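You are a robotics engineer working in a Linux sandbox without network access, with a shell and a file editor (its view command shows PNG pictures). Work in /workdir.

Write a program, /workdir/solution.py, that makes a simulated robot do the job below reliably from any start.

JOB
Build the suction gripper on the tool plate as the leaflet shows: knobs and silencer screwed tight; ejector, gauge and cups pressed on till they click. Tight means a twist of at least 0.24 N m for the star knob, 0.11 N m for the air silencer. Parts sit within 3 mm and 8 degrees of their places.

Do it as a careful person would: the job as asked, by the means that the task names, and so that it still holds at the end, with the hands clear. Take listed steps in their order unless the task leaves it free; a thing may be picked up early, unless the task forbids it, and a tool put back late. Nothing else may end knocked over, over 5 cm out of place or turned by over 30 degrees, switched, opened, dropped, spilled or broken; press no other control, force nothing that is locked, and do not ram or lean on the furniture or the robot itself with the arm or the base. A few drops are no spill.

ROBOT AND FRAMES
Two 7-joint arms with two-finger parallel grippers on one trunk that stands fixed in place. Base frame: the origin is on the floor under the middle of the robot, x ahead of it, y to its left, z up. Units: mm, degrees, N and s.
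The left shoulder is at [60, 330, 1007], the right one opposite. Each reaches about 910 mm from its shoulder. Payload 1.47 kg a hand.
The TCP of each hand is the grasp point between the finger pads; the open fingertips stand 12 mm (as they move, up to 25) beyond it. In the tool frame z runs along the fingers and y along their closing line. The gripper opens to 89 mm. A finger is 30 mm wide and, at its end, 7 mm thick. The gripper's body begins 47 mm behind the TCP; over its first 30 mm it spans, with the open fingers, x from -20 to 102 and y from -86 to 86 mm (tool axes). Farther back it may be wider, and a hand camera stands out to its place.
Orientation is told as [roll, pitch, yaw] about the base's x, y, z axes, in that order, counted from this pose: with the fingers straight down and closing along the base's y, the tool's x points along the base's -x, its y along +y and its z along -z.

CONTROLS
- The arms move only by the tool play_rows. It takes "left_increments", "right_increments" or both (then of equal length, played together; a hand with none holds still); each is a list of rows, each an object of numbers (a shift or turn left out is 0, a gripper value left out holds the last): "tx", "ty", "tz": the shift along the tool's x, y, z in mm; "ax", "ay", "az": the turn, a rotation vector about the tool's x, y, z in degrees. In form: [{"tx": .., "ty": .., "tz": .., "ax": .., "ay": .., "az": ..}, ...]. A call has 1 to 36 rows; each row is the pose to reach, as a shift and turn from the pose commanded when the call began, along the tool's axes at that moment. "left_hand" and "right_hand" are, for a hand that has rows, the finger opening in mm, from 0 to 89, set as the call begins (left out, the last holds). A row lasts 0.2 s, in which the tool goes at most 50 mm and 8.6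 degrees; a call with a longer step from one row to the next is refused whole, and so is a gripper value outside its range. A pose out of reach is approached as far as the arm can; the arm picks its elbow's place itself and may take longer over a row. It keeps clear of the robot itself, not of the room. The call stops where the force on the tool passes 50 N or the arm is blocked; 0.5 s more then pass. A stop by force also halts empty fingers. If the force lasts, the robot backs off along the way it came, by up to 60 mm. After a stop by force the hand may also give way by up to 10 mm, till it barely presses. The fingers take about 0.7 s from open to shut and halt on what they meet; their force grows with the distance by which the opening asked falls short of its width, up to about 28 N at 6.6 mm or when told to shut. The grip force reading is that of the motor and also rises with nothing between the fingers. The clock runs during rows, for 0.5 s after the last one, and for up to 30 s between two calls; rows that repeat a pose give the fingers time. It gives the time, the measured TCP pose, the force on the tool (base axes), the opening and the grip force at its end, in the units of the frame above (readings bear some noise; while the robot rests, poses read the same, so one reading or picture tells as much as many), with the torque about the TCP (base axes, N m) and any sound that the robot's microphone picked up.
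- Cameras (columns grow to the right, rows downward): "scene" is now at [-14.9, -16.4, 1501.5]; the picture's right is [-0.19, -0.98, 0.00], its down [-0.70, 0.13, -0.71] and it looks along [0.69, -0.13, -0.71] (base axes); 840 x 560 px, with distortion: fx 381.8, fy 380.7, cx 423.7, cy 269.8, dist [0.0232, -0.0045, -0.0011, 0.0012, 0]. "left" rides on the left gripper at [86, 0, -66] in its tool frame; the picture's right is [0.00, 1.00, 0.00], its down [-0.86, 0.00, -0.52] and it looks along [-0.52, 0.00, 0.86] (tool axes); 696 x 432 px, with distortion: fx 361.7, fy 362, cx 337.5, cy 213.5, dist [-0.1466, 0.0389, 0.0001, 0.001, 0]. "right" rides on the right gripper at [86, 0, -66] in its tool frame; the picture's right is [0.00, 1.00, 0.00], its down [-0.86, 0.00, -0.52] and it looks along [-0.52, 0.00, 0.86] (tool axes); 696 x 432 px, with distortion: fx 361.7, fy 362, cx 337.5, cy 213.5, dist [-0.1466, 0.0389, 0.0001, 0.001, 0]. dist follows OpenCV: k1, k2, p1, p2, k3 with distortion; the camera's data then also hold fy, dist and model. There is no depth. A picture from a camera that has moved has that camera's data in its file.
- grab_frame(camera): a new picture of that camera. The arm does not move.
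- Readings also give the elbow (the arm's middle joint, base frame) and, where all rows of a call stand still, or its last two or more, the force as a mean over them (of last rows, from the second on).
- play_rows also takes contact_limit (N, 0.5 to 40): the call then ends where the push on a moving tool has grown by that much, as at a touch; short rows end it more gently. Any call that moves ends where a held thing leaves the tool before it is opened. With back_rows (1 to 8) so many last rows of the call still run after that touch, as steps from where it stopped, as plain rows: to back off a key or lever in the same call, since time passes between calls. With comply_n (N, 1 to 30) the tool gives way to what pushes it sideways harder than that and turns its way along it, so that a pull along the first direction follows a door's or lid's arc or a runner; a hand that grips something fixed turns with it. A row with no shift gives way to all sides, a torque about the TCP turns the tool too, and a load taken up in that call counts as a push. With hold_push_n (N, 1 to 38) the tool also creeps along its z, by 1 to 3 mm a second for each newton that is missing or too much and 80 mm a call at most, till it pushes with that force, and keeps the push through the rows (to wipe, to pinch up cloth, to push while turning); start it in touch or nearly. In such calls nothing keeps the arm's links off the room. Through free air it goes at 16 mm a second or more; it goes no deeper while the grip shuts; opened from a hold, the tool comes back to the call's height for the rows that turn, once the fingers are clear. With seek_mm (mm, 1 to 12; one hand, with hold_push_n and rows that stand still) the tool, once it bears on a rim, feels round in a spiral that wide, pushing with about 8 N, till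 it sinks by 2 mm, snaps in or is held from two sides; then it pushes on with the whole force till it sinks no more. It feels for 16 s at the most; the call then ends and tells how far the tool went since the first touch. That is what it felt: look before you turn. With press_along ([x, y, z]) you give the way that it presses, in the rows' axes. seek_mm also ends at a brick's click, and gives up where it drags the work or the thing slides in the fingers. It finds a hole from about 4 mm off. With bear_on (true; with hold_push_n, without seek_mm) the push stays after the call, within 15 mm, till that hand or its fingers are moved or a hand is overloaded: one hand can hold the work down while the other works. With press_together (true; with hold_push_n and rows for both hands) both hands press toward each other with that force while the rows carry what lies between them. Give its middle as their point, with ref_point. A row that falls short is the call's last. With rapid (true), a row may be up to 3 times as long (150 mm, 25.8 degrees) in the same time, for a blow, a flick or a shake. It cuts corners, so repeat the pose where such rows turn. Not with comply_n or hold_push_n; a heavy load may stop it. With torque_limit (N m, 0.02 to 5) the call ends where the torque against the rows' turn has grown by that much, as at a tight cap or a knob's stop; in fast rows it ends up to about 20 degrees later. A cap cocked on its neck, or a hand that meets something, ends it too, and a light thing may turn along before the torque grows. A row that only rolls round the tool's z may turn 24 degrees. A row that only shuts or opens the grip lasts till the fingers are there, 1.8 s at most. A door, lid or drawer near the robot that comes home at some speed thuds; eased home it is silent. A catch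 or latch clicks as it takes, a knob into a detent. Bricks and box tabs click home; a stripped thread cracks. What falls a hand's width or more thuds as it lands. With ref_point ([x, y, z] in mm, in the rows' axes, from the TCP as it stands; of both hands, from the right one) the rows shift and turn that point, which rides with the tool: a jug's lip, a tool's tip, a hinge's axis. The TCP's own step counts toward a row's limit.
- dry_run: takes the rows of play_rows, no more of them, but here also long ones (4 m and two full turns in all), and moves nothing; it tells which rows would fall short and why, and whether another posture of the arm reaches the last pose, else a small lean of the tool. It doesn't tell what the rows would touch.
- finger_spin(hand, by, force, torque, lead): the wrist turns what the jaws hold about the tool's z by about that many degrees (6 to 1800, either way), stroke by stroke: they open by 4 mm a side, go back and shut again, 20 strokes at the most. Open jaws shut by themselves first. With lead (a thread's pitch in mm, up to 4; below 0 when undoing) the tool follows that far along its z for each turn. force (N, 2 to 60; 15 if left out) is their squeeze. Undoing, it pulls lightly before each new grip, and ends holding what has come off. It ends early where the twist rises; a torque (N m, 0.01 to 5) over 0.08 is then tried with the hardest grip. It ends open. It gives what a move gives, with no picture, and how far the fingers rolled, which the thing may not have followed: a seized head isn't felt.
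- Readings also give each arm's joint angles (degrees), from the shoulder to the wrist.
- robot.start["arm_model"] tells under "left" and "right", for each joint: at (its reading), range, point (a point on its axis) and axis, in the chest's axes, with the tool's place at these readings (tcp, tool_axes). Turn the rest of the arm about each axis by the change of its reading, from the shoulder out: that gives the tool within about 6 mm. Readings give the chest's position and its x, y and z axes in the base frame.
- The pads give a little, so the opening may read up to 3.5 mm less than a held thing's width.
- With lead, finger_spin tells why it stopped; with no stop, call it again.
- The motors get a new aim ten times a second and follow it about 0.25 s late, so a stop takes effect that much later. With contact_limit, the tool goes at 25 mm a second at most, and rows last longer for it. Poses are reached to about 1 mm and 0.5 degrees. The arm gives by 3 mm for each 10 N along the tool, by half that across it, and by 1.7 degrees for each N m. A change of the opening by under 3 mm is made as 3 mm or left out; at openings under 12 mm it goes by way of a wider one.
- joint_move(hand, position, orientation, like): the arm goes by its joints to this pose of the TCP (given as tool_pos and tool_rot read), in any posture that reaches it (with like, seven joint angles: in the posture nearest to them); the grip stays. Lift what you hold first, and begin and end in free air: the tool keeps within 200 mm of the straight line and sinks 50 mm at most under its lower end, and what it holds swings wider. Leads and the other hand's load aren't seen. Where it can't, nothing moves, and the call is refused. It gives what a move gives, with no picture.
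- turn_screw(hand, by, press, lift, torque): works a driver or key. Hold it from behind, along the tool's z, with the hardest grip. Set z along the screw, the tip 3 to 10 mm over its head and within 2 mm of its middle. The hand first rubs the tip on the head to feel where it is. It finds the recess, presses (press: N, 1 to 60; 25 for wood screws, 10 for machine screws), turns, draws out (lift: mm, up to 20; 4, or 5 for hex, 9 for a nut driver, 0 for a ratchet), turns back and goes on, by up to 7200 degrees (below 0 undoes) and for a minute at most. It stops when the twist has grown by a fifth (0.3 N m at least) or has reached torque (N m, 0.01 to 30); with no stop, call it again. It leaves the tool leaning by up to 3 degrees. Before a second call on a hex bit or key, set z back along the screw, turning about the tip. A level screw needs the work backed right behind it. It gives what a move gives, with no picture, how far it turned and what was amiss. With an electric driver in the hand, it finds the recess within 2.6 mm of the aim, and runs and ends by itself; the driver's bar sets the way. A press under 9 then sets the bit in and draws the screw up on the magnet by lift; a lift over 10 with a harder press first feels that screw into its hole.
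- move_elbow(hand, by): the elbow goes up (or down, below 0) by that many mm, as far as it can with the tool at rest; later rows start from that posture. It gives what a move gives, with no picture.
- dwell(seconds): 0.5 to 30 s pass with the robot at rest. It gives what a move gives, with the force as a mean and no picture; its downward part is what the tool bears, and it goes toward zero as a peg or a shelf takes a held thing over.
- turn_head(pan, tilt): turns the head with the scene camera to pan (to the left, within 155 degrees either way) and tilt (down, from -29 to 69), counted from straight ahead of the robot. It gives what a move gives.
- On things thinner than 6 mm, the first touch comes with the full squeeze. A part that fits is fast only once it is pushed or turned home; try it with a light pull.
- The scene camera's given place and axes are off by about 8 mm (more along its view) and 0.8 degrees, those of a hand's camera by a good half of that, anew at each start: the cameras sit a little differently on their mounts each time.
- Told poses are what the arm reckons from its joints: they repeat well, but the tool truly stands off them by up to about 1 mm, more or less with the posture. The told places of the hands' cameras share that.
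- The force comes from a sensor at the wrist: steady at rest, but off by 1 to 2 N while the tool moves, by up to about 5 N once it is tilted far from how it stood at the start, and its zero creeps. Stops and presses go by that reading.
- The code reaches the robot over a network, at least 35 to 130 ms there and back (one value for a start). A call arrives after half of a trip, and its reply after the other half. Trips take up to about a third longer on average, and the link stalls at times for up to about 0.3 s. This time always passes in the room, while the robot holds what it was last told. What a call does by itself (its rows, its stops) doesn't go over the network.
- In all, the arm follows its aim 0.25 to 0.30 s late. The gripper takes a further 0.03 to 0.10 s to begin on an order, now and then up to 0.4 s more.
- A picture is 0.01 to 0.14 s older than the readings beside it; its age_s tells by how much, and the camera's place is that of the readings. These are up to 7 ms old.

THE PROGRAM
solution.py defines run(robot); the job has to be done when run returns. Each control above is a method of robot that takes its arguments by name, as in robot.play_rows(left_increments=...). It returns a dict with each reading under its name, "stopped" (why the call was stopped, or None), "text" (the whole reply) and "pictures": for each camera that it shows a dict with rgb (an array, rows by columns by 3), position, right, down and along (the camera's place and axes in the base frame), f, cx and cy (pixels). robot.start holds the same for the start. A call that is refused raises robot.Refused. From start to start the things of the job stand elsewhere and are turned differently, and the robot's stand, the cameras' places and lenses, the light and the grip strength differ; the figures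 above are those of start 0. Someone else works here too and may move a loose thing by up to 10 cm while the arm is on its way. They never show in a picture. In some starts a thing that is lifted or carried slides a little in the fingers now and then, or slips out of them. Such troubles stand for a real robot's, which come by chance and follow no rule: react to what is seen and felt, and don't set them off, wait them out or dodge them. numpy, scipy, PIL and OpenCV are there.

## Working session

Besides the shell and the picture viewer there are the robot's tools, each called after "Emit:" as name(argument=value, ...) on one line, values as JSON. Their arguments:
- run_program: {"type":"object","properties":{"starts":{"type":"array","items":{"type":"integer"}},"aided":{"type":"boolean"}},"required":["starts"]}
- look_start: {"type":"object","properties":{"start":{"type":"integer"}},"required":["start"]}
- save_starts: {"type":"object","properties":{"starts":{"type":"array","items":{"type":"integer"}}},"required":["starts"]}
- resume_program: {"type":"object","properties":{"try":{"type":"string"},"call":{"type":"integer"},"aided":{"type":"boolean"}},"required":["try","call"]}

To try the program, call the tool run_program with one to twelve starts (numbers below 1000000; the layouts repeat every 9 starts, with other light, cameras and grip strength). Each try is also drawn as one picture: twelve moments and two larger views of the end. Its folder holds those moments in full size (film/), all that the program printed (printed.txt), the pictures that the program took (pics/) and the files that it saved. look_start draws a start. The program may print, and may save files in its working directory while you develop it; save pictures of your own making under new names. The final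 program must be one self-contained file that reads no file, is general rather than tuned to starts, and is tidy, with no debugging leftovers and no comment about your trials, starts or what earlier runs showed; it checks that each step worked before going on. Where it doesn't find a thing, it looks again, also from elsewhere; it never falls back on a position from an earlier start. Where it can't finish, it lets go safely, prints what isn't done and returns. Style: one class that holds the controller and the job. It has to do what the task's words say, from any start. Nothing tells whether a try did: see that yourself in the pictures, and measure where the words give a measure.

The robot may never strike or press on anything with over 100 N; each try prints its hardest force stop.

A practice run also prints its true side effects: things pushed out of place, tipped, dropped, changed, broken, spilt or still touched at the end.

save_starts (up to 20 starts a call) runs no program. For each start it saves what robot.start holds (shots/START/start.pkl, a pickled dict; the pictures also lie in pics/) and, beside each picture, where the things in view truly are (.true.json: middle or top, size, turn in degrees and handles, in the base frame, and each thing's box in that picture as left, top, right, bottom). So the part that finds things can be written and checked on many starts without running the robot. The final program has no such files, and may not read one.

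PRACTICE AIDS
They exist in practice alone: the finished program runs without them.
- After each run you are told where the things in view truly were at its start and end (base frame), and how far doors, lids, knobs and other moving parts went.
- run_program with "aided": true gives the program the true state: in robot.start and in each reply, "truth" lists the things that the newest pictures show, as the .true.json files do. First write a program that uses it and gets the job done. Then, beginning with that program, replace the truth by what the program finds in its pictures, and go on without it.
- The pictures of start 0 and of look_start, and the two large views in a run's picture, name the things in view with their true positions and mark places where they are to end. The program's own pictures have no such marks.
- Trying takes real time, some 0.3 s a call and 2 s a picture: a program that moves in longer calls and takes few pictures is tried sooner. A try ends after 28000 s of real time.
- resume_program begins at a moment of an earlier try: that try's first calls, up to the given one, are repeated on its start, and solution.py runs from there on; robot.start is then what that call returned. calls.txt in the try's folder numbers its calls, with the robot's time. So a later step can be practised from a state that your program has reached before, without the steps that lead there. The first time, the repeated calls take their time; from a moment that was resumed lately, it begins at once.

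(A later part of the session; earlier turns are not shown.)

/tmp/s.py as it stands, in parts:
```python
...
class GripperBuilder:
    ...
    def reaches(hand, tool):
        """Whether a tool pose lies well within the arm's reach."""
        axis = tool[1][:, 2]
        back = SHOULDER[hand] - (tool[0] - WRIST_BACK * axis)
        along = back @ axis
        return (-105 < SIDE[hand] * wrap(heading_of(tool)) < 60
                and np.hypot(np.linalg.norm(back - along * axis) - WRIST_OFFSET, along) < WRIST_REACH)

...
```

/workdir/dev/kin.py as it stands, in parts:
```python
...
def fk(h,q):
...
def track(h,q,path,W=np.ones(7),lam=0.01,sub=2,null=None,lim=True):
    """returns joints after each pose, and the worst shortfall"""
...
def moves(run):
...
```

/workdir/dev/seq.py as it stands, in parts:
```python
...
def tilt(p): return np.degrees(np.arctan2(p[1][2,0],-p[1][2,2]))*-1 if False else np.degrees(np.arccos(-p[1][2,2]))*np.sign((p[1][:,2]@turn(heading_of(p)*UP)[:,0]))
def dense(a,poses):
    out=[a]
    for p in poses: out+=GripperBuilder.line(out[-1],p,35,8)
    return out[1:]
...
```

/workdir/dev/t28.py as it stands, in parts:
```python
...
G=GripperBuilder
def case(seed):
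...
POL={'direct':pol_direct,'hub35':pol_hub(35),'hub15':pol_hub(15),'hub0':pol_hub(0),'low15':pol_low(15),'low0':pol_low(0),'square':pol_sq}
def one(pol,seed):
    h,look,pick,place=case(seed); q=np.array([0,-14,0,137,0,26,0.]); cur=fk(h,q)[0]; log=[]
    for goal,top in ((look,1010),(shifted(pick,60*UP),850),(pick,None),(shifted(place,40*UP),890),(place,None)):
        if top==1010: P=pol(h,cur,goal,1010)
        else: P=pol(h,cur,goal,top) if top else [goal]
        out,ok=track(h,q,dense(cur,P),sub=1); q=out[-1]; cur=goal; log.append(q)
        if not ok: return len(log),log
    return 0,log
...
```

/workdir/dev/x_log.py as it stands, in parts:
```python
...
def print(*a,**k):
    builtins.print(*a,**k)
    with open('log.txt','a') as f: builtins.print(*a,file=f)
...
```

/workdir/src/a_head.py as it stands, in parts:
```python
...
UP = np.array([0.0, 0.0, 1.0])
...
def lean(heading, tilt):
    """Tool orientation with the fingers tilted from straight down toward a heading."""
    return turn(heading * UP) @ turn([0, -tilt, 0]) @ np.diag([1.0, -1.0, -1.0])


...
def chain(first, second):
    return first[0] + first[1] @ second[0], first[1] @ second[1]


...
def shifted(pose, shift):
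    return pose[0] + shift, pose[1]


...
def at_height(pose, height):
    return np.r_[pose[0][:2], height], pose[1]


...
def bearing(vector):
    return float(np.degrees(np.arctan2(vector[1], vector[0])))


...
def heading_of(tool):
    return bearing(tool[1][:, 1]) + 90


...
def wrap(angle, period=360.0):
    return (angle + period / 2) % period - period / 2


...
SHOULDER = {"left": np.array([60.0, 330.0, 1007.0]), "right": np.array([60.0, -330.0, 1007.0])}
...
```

```bash
cd /workdir/dev; cat > t29.py <<'E'
from t28 import *
for name,seeds in (('hub15',(36,57,67,83,130,138,143,173)),('low0',(57,60,123,127,129))):
  for s in seeds:
    h,look,pick,place=case(s); k,log=one(POL[name],s); b=bearing(pick[0]-SHOULDER[h])
    print(name,s,h,pick[0].round(),'d0 %.0f d %.0f t %.0f'%(wrap(heading_of(look)-b),wrap(heading_of(pick)-b),tilt(pick)),place[0],k)
    for q in log: print('      ',q.round().astype(int))
E
OMP_NUM_THREADS=1 python3 t29.py
```

```text
hub15 36 left [598. 476. 765.] d0 2 d 2 t 55 [640.  77. 850.] 4
       [-149  -38  126  143  -22  -48   41]
       [-151  -44  128  141  -19  -51   42]
       [-154  -56  135  137  -13  -58   44]
       [-175  -10  171  135  -20    0   19]
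hub15 57 right [ 616. -455.  765.] d0 3 d 3 t 55 [640.  77. 850.] 4
       [ 127  -35 -134  141   16  -44  -33]
       [ 129  -40 -136  139   15  -48  -35]
       [ 132  -52 -141  135   10  -54  -37]
       [ 175  -11 -175  136    6   -5   -7]
hub15 67 left [524. 321. 765.] d0 -12 d -12 t 45 [ 640. -117.  850.] 4
       [101 -31 -98 158  28 -32 -54]
       [ 109  -37 -106  158   25  -37  -55]
       [ 119  -51 -120  154   18  -48  -59]
       [ 175  -34 -144  106  -54   15   41]
hub15 83 left [502. 368. 765.] d0 -12 d 9 t 40 [640. -20. 820.] 4
       [ 85 -20 -89 161  23 -22 -42]
       [ 163   -4 -172  142 -144    7  148]
       [ 163  -14 -169  141 -154   17  160]
       [ 175  -31 -140  105  -68   38   80]
hub15 130 left [511. 235. 765.] d0 -8 d -8 t 45 [640. -20. 820.] 4
       [ 119  -21 -106  161   17  -33  -33]
       [ 129  -27 -116  160   17  -39  -37]
       [ 140  -43 -129  155   14  -51  -44]
       [ 175  -30 -140  106  -75   37   86]
hub15 138 right [ 702. -340.  765.] d0 17 d 17 t 45 [780. -20. 820.] 4
       [ -39   39   51  109   84  -13 -113]
       [ -48   54   65  109   72  -26 -114]
       [ -49   66   65  110   55  -32 -107]
       [   8   75   76   33   96  -60 -157]
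hub15 143 left [617. 279. 765.] d0 3 d -6 t 40 [640. -20. 820.] 4
       [ 37  22 -42 135 -50 -19  54]
       [ 27  27 -36 132 -55 -27  49]
       [ 30  40 -37 131 -43 -37  44]
       [  60   63  -73   69 -121  -55  175]
hub15 173 left [627. 225. 765.] d0 2 d -1 t 55 [640. -20. 820.] 4
       [-131  -35  135  139  -19  -44   34]
       [-135  -40  138  137  -21  -50   35]
       [-138  -52  142  133  -15  -56   36]
       [-169  -13  175  131    5    1   -5]
low0 57 right [ 616. -455.  765.] d0 3 d 3 t 55 [640.  77. 850.] 4
       [ 121  -39 -127  140   21  -46  -42]
       [ 123  -44 -129  139   19  -49  -43]
       [ 127  -56 -135  135   12  -55  -44]
       [ 163  -11 -175  132    6    6   -8]
low0 60 left [497. 132. 765.] d0 -19 d 9 t 55 [780.  77. 850.] 4
       [  43    3  -23  145  136   29 -152]
       [ 95  61 -73 156 -21 -58  69]
       [ 90  71 -61 152 -10 -63  71]
       [ 175  -43 -145   80  -31   49   19]
low0 123 right [ 505. -200.  765.] d0 -3 d 5 t 40 [640. -20. 820.] 4
       [-13   5  35 158  20 -24 -14]
       [-20  12  36 158   3 -28 -12]
       [-14  29  30 155   9 -41 -21]
       [-94  21 102 148 -64  11  42]
low0 127 left [547. 233. 765.] d0 -42 d 13 t 55 [ 780. -117.  850.] 4
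       [   8    9   -9  139   99   44 -140]
       [ 85  65 -75 153 -23 -53  78]
       [ 81  75 -65 149 -12 -57  80]
       [ 175  -63 -124   72  -75   37   41]
low0 129 left [618. 180. 765.] d0 -6 d -6 t 45 [640.  77. 850.] 4
       [  22   20   -3  117  138    3 -139]
       [  25   23   -7  117  144    6 -144]
       [  29   32  -13  116  152   14 -150]
       [  10   78   77   16  106  -95 -175]
```

```bash
cd /workdir/dev; cat > t30.py <<'E'
from kin import *
from multiprocessing import Pool
D=[]
for run in sorted(glob.glob('/workdir/runs/028_*'))+sorted(glob.glob('/workdir/runs/026_*')):
    run=run.split('/')[-1]
    try: mv=list(moves(run))
    except Exception as e: print(run,e); continue
    for n,h,q0,rows,q1 in mv:
        if np.abs(np.array(q1)-q0)[[2,4]].max()>50 and min(q0[5],q1[5])<12 and len(rows)!=10:
            p0=fk(h,q0)[0]; D.append((run,n,h,q0,[chain(p0,r) for r in rows],q1))
D=D[::max(1,len(D)//120)]
pickle.dump(D,open('/tmp/D.pkl','wb')); print(len(D))
def ev(k):
    E=np.array([np.array(track(h,q0,path,**k)[0][-1])-q1 for run,n,h,q0,path,q1 in D]); m=np.abs(E).max(axis=1)
    return k,'median %.1f p75 %.1f p90 %.1f >40: %d'%(*np.percentile(m,[50,75,90]),(m>40).sum())
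with Pool(2) as p:
    for x in p.imap(ev,[dict(),dict(sub=1),dict(sub=4),dict(lam=.001),dict(lam=.03),dict(lam=.06),dict(W=np.array([1,1,1,1,.5,.5,.5])),dict(W=np.array([1,1,1,1,2,2,2.]))]): print(*x,flush=True)
E
OMP_NUM_THREADS=1 OPENBLAS_NUM_THREADS=1 python3 t30.py
```

```text
026_start0 [Errno 2] No such file or directory: '/workdir/runs/026_start0/hist.pkl'
026_start1 [Errno 2] No such file or directory: '/workdir/runs/026_start1/hist.pkl'
026_start2 [Errno 2] No such file or directory: '/workdir/runs/026_start2/hist.pkl'
026_start3 [Errno 2] No such file or directory: '/workdir/runs/026_start3/hist.pkl'
026_start4 [Errno 2] No such file or directory: '/workdir/runs/026_start4/hist.pkl'
026_start5 [Errno 2] No such file or directory: '/workdir/runs/026_start5/hist.pkl'
182
{} median 2.8 p75 6.4 p90 23.9 >40: 17
{'sub': 1} median 2.8 p75 7.0 p90 65.9 >40: 20
{'sub': 4} median 2.5 p75 5.9 p90 26.1 >40: 17
{'lam': 0.001} median 2.9 p75 6.5 p90 28.4 >40: 18
{'lam': 0.03} median 2.4 p75 6.5 p90 30.6 >40: 17
{'lam': 0.06} median 4.0 p75 31.7 p90 65.8 >40: 39
{'W': array([1. , 1. , 1. , 1. , 0.5, 0.5, 0.5])} median 10.6 p75 32.6 p90 90.0 >40: 41
{'W': array([1., 1., 1., 1., 2., 2., 2.])} median 10.4 p75 25.3 p90 101.3 >40: 39
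```

```bash
cd /workdir/dev; cat > t31.py <<'E'
from kin import *
D=pickle.load(open('/tmp/D.pkl','rb'))
for run,n,h,q0,path,q1 in D:
    out,ok=track(h,q0,path); e=out[-1]-q1
    if np.abs(e).max()>15: print(run,n,h,len(path),ok,np.round(q0).astype(int),np.round(q1).astype(int),np.round(out[-1]).astype(int),'maxstep %.0f'%np.abs(np.diff([q0]+out,axis=0)).max())
E
OMP_NUM_THREADS=1 python3 t31.py
```

```text
028_start1 11 right 7 True [ -5  33  42  97 -32  45  24] [   4   32   19  100 -109    3   98] [  19   31    1   97 -117   -4  113] maxstep 54
028_start1 515 right 23 False [-28  45  59 146  40 -47 -54] [ 44  55 -23  64  34  25 -20] [  21   78   75   22   98  -57 -164] maxstep 30
028_start2 11 right 7 True [ -5  33  42  97 -32  46  24] [   5   32   17  100 -109    2   99] [  20   32    0   96 -116   -4  113] maxstep 54
028_start3 11 right 7 True [ -6  33  41  97 -32  46  23] [  -2   33   25  101 -107    5   93] [  18   31    2   97 -115   -4  111] maxstep 55
028_start3 229 left 3 True [ -31   11   15  128 -142   -2  136] [  33    8  -54  128 -123  -13  121] [ 14   1 -36 142 -70  -7  63] maxstep 61
028_start3 236 left 7 True [  2 -10 -15 147 -20   3  17] [ 42  29 -65 144 -51 -33  58] [ -42   15   26  129 -143    3  135] maxstep 94
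028_start3 254 left 7 True [-10   3  18 137  -4   7   4] [-60  17  75 153  27 -20 -41] [-61  21  80 151  42 -21 -56] maxstep 39
028_start3 265 left 23 False [-40  38  53 150  23 -37 -49] [ 61  74 -60  60  37  39  36] [  23   75   51   31   96  -63 -118] maxstep 18
028_start3 690 right 21 False [ 52  40 -56 154 -37 -52  42] [ -7  40  26  91 -38  14  22] [  28   72  -69   34 -100  -58  152] maxstep 30
028_start3 833 right 13 False [-137  -30  171  106   -1    4    8] [-143  -27  152  113   84   28  -97] [-144  -28  175  111    4    1   -1] maxstep 9
028_start5 11 right 7 True [ -6  32  42  97 -31  46  24] [ 40  29 -22 114 -38 -16  42] [  21   30   -2   98 -113   -5  110] maxstep 54
028_start5 107 right 9 False [-92  35  73 151  22 -26 -59] [ -97   31  102  130  111  -42 -114] [-175    8  162  154   28   -3  -30] maxstep 77
028_start5 724 right 3 True [  26    7  -10  132  115   -3 -110] [105  18 -91 139  84   9 -67] [ -8  -3  18 149  15  -6 -12] maxstep 75
028_start5 805 right 3 True [ -52    7   38  135 -106    1   99] [-105   18   92  140  -84    9   66] [ -1  -3  -6 149 -12  -6  10] maxstep 75
028_start5 922 right 3 True [-169   -7  176  131 -138   -3  136] [-125    5  129  143  -80    0   74] [-154    4  158  144  -72   -3   66] maxstep 39
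028_start5 931 right 3 True [ -39    5   44  137 -111   -1  105] [-92  23 100 142 -88  13  68] [ 25  -6 -17 151 -33  -5  27] maxstep 63
028_start6 543 right 31 False [-150  -35  134  150  -35  -46   35] [-139  -54  162   64   28   24  -16] [-166  -19  175  124  -39   -4   36] maxstep 12
028_start6 767 right 3 True [  -7    8  -22  131 -102   -8   97] [-13   0  -8 146 -19  -6  16] [-32   0  16 146   5  -6  -4] maxstep 63
028_start7 11 right 7 True [ -4  34  41  95 -31  46  24] [ 40  31 -21 112 -38 -16  44] [  22   32   -2   96 -111   -5  108] maxstep 53
028_start7 732 right 11 False [ 53 -23 -54 136 -34  30  22] [-11  15  37 144  32 -19 -32] [ 175   -7 -166  148   -1  -11   -1] maxstep 90
028_start7 870 right 7 True [ 21 -10 -13 142  -7  15   6] [ -5   8  22 138  57  -8 -53] [  0   8  18 134  74  -8 -69] maxstep 73
028_start7 912 right 12 True [ 50  46 -39  90  52  17 -26] [  58   17  -35  127  128   -2 -112] [-12  15  38 142  52 -22 -44] maxstep 42
028_start7 922 right 3 True [  -5    9    9  131 -107   -3  101] [-78  23  87 136 -86  14  67] [-28   0  44 146  10  -6  -8] maxstep 84
028_start8 11 right 7 True [ -4  32  41  96 -30  47  23] [ 38  29 -19 113 -37 -14  41] [  25   30   -6   98 -108   -7  107] maxstep 53
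```

```bash
cd /workdir/dev; cat > t32.py <<'E'
from t28 import *
def vias(h,p,kinds):
    b=bearing(p[0]-SHOULDER[h]); t=tilt(p); hd=heading_of(p)
    return {'-':[],'low':[(p[0],lean(hd,10))],'sq':[(p[0],lean(b,t))],'l':[(p[0],lean(b+45,t))],'r':[(p[0],lean(b-45,t))],
            'll':[(p[0],lean(b+45,t)),(p[0],lean(b+45,10))],'rl':[(p[0],lean(b-45,t)),(p[0],lean(b-45,10))],'sl':[(p[0],lean(b,t)),(p[0],lean(b,10))]}[kinds]
def cost(q0,out,ok,W):
    if not ok: return 99
    q=np.abs(out[-1]); step=np.abs(np.diff([q0]+out,axis=0)).max()
    return np.sum((q[[0,2,4,6]]/W[:4])**2)+(max(step-25,0)/20)**2+(max(-out[-1][5],0)/W[4])**2
def choose(h,q,a,b,top,K,W,good):
    best=None; n=0
    for ka,kb in K:
        A,B=at_height(a,top),at_height(b,top)
        P=[A]+vias(h,A,ka)+vias(h,B,kb)[::-1]+[B,b]
        if not all(G.reaches(h,p) for p in P[1:-2]): continue
        out,ok=track(h,q,dense(a,P+[shifted(b,-50*UP)]),sub=1); c=cost(q,out,ok,W)+0.01*len(out); n+=1
        if best is None or c<best[0]: best=c,P,(ka,kb)
        if c<good: break
    return best[1],best[2],n
def one(K,W,good,seed,q=None):
    log=[]; ch=[]; N=0
    h,look,pick,place=case(seed)
    q=np.array([0,-14,0,137,0,26,0.]) if q is None or h not in q else q[h]; cur=fk(h,q)[0]
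    for goal,top in ((look,900),(shifted(pick,60*UP),850),(pick,None),(shifted(place,40*UP),890),(place,None)):
        if top: P,k,n=choose(h,q,cur,goal,top,K,W,good); ch.append(k); N+=n
        else: P=[goal]
        out,ok=track(h,q,dense(cur,P),sub=3,lam=0.025); q=out[-1]; cur=goal; log.append(q)
        if not ok: return len(log),log,ch,N,h
    return 0,log,ch,N,h
def prod(*ks): return sorted(product(ks,ks),key=lambda k:(k[0]!='-')+(k[1]!='-'))
V={'A':(prod('-','low','sq','l','r'),np.array([120,120,80,120,60]),1.5),
   'B':(prod('-','low','ll','rl','sl'),np.array([120,120,80,120,60]),1.5),
   'C':(prod('-','low','ll','rl'),np.array([120,120,120,150,25]),1.5),
   'D':(prod('-','low'),np.array([120,120,80,120,60]),1.5)}
def f(name):
    t=time.time(); Rr=[]; q={}
    for s in range(200):
        r=one(*V[name],s,q); Rr.append(r)
        if r[0]: q.pop(r[4],None)
        else: q[r[4]]=r[1][-1]
    Q=np.abs([r[1][-1] for r in Rr if r[0]==0])
    return name,dict(Counter(r[0] for r in Rr)),'j5',np.percentile(Q[:,4],[50,90,99]).round(),'j3',np.percentile(Q[:,2],[50,90,99]).round(),[s for s,r in enumerate(Rr) if r[0]][:12],'tries %.1f'%np.mean([r[3] for r in Rr]),Counter(k for r in Rr for k in r[2]).most_common(12),'%.0fs'%(time.time()-t)
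if __name__=='__main__':
  with Pool(2) as p:
    for x in p.imap(f,V): print(*x,flush=True)
E
OMP_NUM_THREADS=1 OPENBLAS_NUM_THREADS=1 python3 t32.py
```

```text
A {0: 196, 4: 2, 1: 1, 2: 1} j5 [22. 48. 65.] j3 [18. 56. 65.] [83, 110, 123, 156] tries 8.6 [(('-', '-'), 507), (('-', 'low'), 16), (('-', 'sq'), 13), (('low', '-'), 9), (('-', 'r'), 8), (('low', 'sq'), 6), (('r', '-'), 6), (('-', 'l'), 6), (('r', 'l'), 3), (('sq', 'low'), 3), (('l', '-'), 3), (('l', 'low'), 3)] 37s
B {0: 194, 1: 2, 4: 3, 2: 1} j5 [23. 48. 84.] j3 [ 24.  56. 144.] [66, 86, 123, 136, 156, 182] tries 9.0 [(('-', '-'), 504), (('-', 'low'), 22), (('-', 'll'), 11), (('-', 'sl'), 10), (('-', 'rl'), 10), (('low', '-'), 9), (('sl', '-'), 8), (('rl', '-'), 4), (('ll', '-'), 3), (('rl', 'll'), 2), (('sl', 'sl'), 2), (('sl', 'll'), 2)] 42s
C {0: 200} j5 [ 49.  99. 118.] j3 [ 39. 101. 112.] [] tries 16.4 [(('-', '-'), 491), (('-', 'low'), 26), (('-', 'll'), 17), (('-', 'rl'), 13), (('low', '-'), 12), (('ll', '-'), 11), (('rl', '-'), 5), (('low', 'low'), 4), (('ll', 'll'), 4), (('rl', 'll'), 4), (('ll', 'low'), 3), (('ll', 'rl'), 3)] 66s
D {0: 193, 4: 6, 1: 1} j5 [29. 58. 81.] j3 [22. 56. 65.] [3, 37, 38, 92, 123, 127, 135] tries 4.9 [(('-', '-'), 529), (('-', 'low'), 31), (('low', '-'), 23), (('low', 'low'), 15)] 24s
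```

```bash
cd /workdir/dev; cat > t33.py <<'E'
from t32 import *
V={'C':(prod('-','low','ll','rl'),np.array([120,120,120,150,25]),1.5),
   'C2':(prod('-','low','ll','rl'),np.array([120,120,120,150,25]),2.5),
   'C3':(prod('-','low','ll','rl'),np.array([100,100,150,200,20]),2.0),
   'C4':(prod('-','low','ll','rl'),np.array([100,100,100,200,35]),2.0)}
def f(name):
    t=time.time(); Rr=[]; q={}
    for s in range(200,900):
        r=one(*V[name],s,q); Rr.append(r)
        if r[0]: q.pop(r[4],None)
        else: q[r[4]]=r[1][-1]
    Q=np.abs([r[1][-1] for r in Rr if r[0]==0])
    return name,dict(Counter(r[0] for r in Rr)),'j5',np.percentile(Q[:,4],[50,90,99]).round(),'j3',np.percentile(Q[:,2],[50,90,99]).round(),[200+s for s,r in enumerate(Rr) if r[0]][:12],'tries %.1f'%np.mean([r[3] for r in Rr]),Counter(k for r in Rr for k in r[2]).most_common(4),'%.0fs'%(time.time()-t)
if __name__=='__main__':
  with Pool(2) as p:
    for x in p.imap(f,V): print(*x,flush=True)
E
OMP_NUM_THREADS=1 OPENBLAS_NUM_THREADS=1 python3 t33.py
```

```text
C {0: 689, 4: 6, 2: 1, 1: 4} j5 [ 47. 113. 142.] j3 [ 42.  90. 109.] [276, 283, 351, 397, 450, 452, 568, 648, 663, 669, 754] tries 16.4 [(('-', '-'), 1741), (('-', 'low'), 78), (('-', 'll'), 54), (('-', 'rl'), 53)] 233s
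C2 {0: 691, 4: 8, 2: 1} j5 [ 70. 118. 141.] j3 [ 53.  82. 107.] [260, 262, 351, 409, 450, 754, 759, 776, 870] tries 8.2 [(('-', '-'), 1896), (('-', 'low'), 52), (('low', '-'), 30), (('rl', '-'), 30)] 121s
C3 {0: 672, 4: 18, 1: 8, 2: 2} j5 [ 67. 128. 156.] j3 [ 44.  80. 101.] [205, 249, 285, 290, 338, 348, 374, 377, 397, 409, 435, 450] tries 12.0 [(('-', '-'), 1795), (('-', 'low'), 67), (('rl', '-'), 44), (('-', 'rl'), 40)] 185s
C4 {0: 689, 4: 10, 1: 1} j5 [ 44.  99. 137.] j3 [ 38.  88. 103.] [255, 341, 387, 392, 439, 450, 564, 631, 693, 750, 786] tries 10.3 [(('-', '-'), 1847), (('-', 'low'), 66), (('-', 'll'), 40), (('low', '-'), 38)] 156s
```

```bash
cd /workdir/dev; cat > t34.py <<'E'
from t32 import *
import t32
def vias2(h,p,k):
    b=bearing(p[0]-SHOULDER[h]); t=tilt(p); hd=heading_of(p)
    if k=='-': return []
    if k=='low': return [(p[0],lean(hd,10))]
    d,t1=k
    return [(p[0],lean(b+d,t1 or t)),(p[0],lean(b+d,10))]
t32.vias=vias2
V={'E':(prod('-','low',(45,0),(-45,0),(0,0)),np.array([120,120,110,150,30]),2.0),
   'F':(prod('-','low',(50,50),(-50,50),(0,0)),np.array([120,120,110,150,30]),2.0)}
def f(name):
    t=time.time(); Rr=[]; q={}; txt=''
    for s in range(200,900):
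        q0=dict(q); r=one(*V[name],s,q); Rr.append(r)
        if r[0]:
            h,look,pick,place=case(s); b=bearing(pick[0]-SHOULDER[h])
            txt+='\n %s %s %s d0 %.0f d %.0f t %.0f %s hd %.0f  %s'%(s,h,pick[0].round(),wrap(heading_of(look)-b),wrap(heading_of(pick)-b),tilt(pick),place[0],wrap(heading_of(place)-bearing(place[0]-SHOULDER[h])),r[2])+''.join('\n      %s'%x.round().astype(int) for x in [q0.get(h,np.zeros(7))]+r[1])
            q.pop(r[4],None)
        else: q[r[4]]=r[1][-1]
    return name,dict(Counter(r[0] for r in Rr)),'tries %.1f'%np.mean([r[3] for r in Rr]),txt
if __name__=='__main__':
  with Pool(2) as p:
    for x in p.imap(f,V): print(*x,flush=True)
E
OMP_NUM_THREADS=1 OPENBLAS_NUM_THREADS=1 python3 t34.py
```

```text
E {0: 695, 4: 4, 2: 1} tries 10.1 
 569 right [ 537. -417.  765.] d0 2 d 2 t 55 [780. -20. 820.] hd 0  [('-', '-'), ((-45, 0), 'low'), ('-', '-')]
      [-17  66  65  89 -52  34 -19]
      [ -9  19  -3 158  -5 -52   2]
      [  15    9  -25  143  173   26 -172]
      [  14   20  -23  143  174   37 -168]
      [  14   -2  -25  141  175   14 -175]
 570 right [ 495. -266.  765.] d0 8 d 8 t 40 [ 640. -117.  850.] hd 0  [((45, 0), (0, 0)), ('-', (45, 0)), ('-', '-')]
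      [0 0 0 0 0 0 0]
      [ 56   5 -62 160 -41 -27  23]
      [ 37  12 -42 160 -36 -34  20]
      [ 35  31 -37 157 -31 -49  22]
      [ 175  -10 -159  140   23  -10  -24]
 776 left [649. 481. 765.] d0 12 d 12 t 40 [780. -20. 820.] hd -0  [('-', '-'), ('-', '-'), ('low', '-')]
      [ 16  51  38  98  42 -29 -60]
      [-13  30  13 109  98 -21 -83]
      [-10  31  11 115  78 -21 -61]
      [-21  41  21 117  56 -30 -44]
      [ -21   71   53   25  127  -84 -155]
 790 right [ 731. -234.  765.] d0 3 d -22 t 45 [640. -20. 820.] hd -30  [('-', '-'), ('low', '-')]
      [ 20  62  12  61  60  23 -88]
      [-10  39  32 102  77 -18 -87]
      [  -1   76   64   26  114  -68 -168]
 897 right [ 567. -353.  765.] d0 61 d 12 t 40 [ 640. -117.  850.] hd 0  [('-', '-'), ('-', (0, 0)), ((-45, 0), (45, 0))]
      [ 62  72 -53  74  41  18  23]
      [ -29   14   15  128   58   41 -118]
      [-24  17  10 147 -32 -24   9]
      [-16  29   4 145 -22 -34   0]
      [  -8   62   62   54  128  -76 -175]
F {0: 698, 4: 2} tries 21.9 
 510 right [ 611. -195.  765.] d0 -1 d -1 t 35 [640. -20. 820.] hd 30  [('-', (-50, 50)), ('-', '-'), ('-', '-')]
      [ -20   31   39  115 -156   16  138]
      [ -4  18  10 128 -64  -2  56]
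      [ 10  23  -7 124 -80  -7  74]
      [  -6   33   13  114 -125    2  114]
      [ 25  25 -23 121 -93 -13  91]
 631 right [ 522. -249.  765.] d0 4 d 4 t 35 [ 780. -117.  850.] hd 38  [('-', (50, 50)), ((50, 50), (0, 0)), ('-', '-')]
      [ 43  50 -30  86  64  15 -44]
      [ 52   6 -32 140 106  -1 -98]
      [ 25  10 -24 153 -33 -20  23]
      [ 27  25 -25 151 -26 -32  21]
      [-56   3  53 147 -71  -8  55]
```

```bash
cd /workdir; cat dev/sub.py; python3 - <<'E'
import pickle,glob
for f in sorted(glob.glob('shots/*/start.pkl'))[:12]:
    d=pickle.load(open(f,'rb')); print(f,[d[k] for k in d if k.startswith('chest')], d['arm_model']['left']['point'][0])
print([k for k in d])
E
cp -r src src_v2
```

```text
def sub(f,a,b):
    f='/workdir/src/'+f if not f.startswith('dev') else '/workdir/'+f
    s=open(f).read(); assert s.count(a)==1,(f,a,s.count(a)); open(f,'w').write(s.replace(a,b))
shots/0/start.pkl [[0.1, -0.2, 1007.1], [[1.0, 0.0, 0.0], [0.0, 1.0, 0.0], [0.0, 0.0, 1.0]]] [60.0, 330.0, 0.0]
shots/1/start.pkl [[-0.1, -0.2, 1007.2], [[1.0, 0.0004, 0.0], [-0.0004, 1.0, 0.0], [0.0, 0.0, 1.0]]] [60.0, 330.0, 0.0]
shots/2/start.pkl [[-0.1, -0.0, 1007.1], [[1.0, 0.0004, 0.0], [-0.0004, 1.0, 0.0], [0.0, 0.0, 1.0]]] [60.0, 330.0, 0.0]
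shots/3/start.pkl [[0.0, -0.2, 1006.9], [[1.0, 0.0004, 0.0], [-0.0004, 1.0, 0.0], [0.0, 0.0, 1.0]]] [60.0, 330.0, 0.0]
shots/4/start.pkl [[-0.0, 0.1, 1007.1], [[1.0, 0.0004, 0.0], [-0.0004, 1.0, 0.0], [0.0, 0.0, 1.0]]] [60.0, 330.0, 0.0]
shots/5/start.pkl [[0.1, 0.1, 1006.9], [[1.0, 0.0004, 0.0], [-0.0004, 1.0, 0.0], [0.0, 0.0, 1.0]]] [60.0, 330.0, 0.0]
shots/6/start.pkl [[-0.1, 0.1, 1006.9], [[1.0, 0.0004, 0.0], [-0.0004, 1.0, 0.0], [0.0, 0.0, 1.0]]] [60.0, 330.0, 0.0]
shots/7/start.pkl [[-0.0, 0.1, 1006.9], [[1.0, 0.0004, 0.0], [-0.0004, 1.0, 0.0], [0.0, 0.0, 1.0]]] [60.0, 330.0, 0.0]
shots/8/start.pkl [[0.0, 0.0, 1007.1], [[1.0, 0.0004, 0.0], [-0.0004, 1.0, 0.0], [0.0, 0.0, 1.0]]] [60.0, 330.0, 0.0]
['stopped', 'text', 't', 'left_tool_pos', 'left_tool_rot', 'left_ft_force', 'left_wrist_torque', 'left_finger_gap', 'left_grip_force', 'left_joint angles', 'left_elbow', 'right_tool_pos', 'right_tool_rot', 'right_ft_force', 'right_wrist_torque', 'right_finger_gap', 'right_grip_force', 'right_joint angles', 'right_elbow', 'chest position', 'chest axes', 'head pan, tilt', 'pictures', 'arm_model']
```

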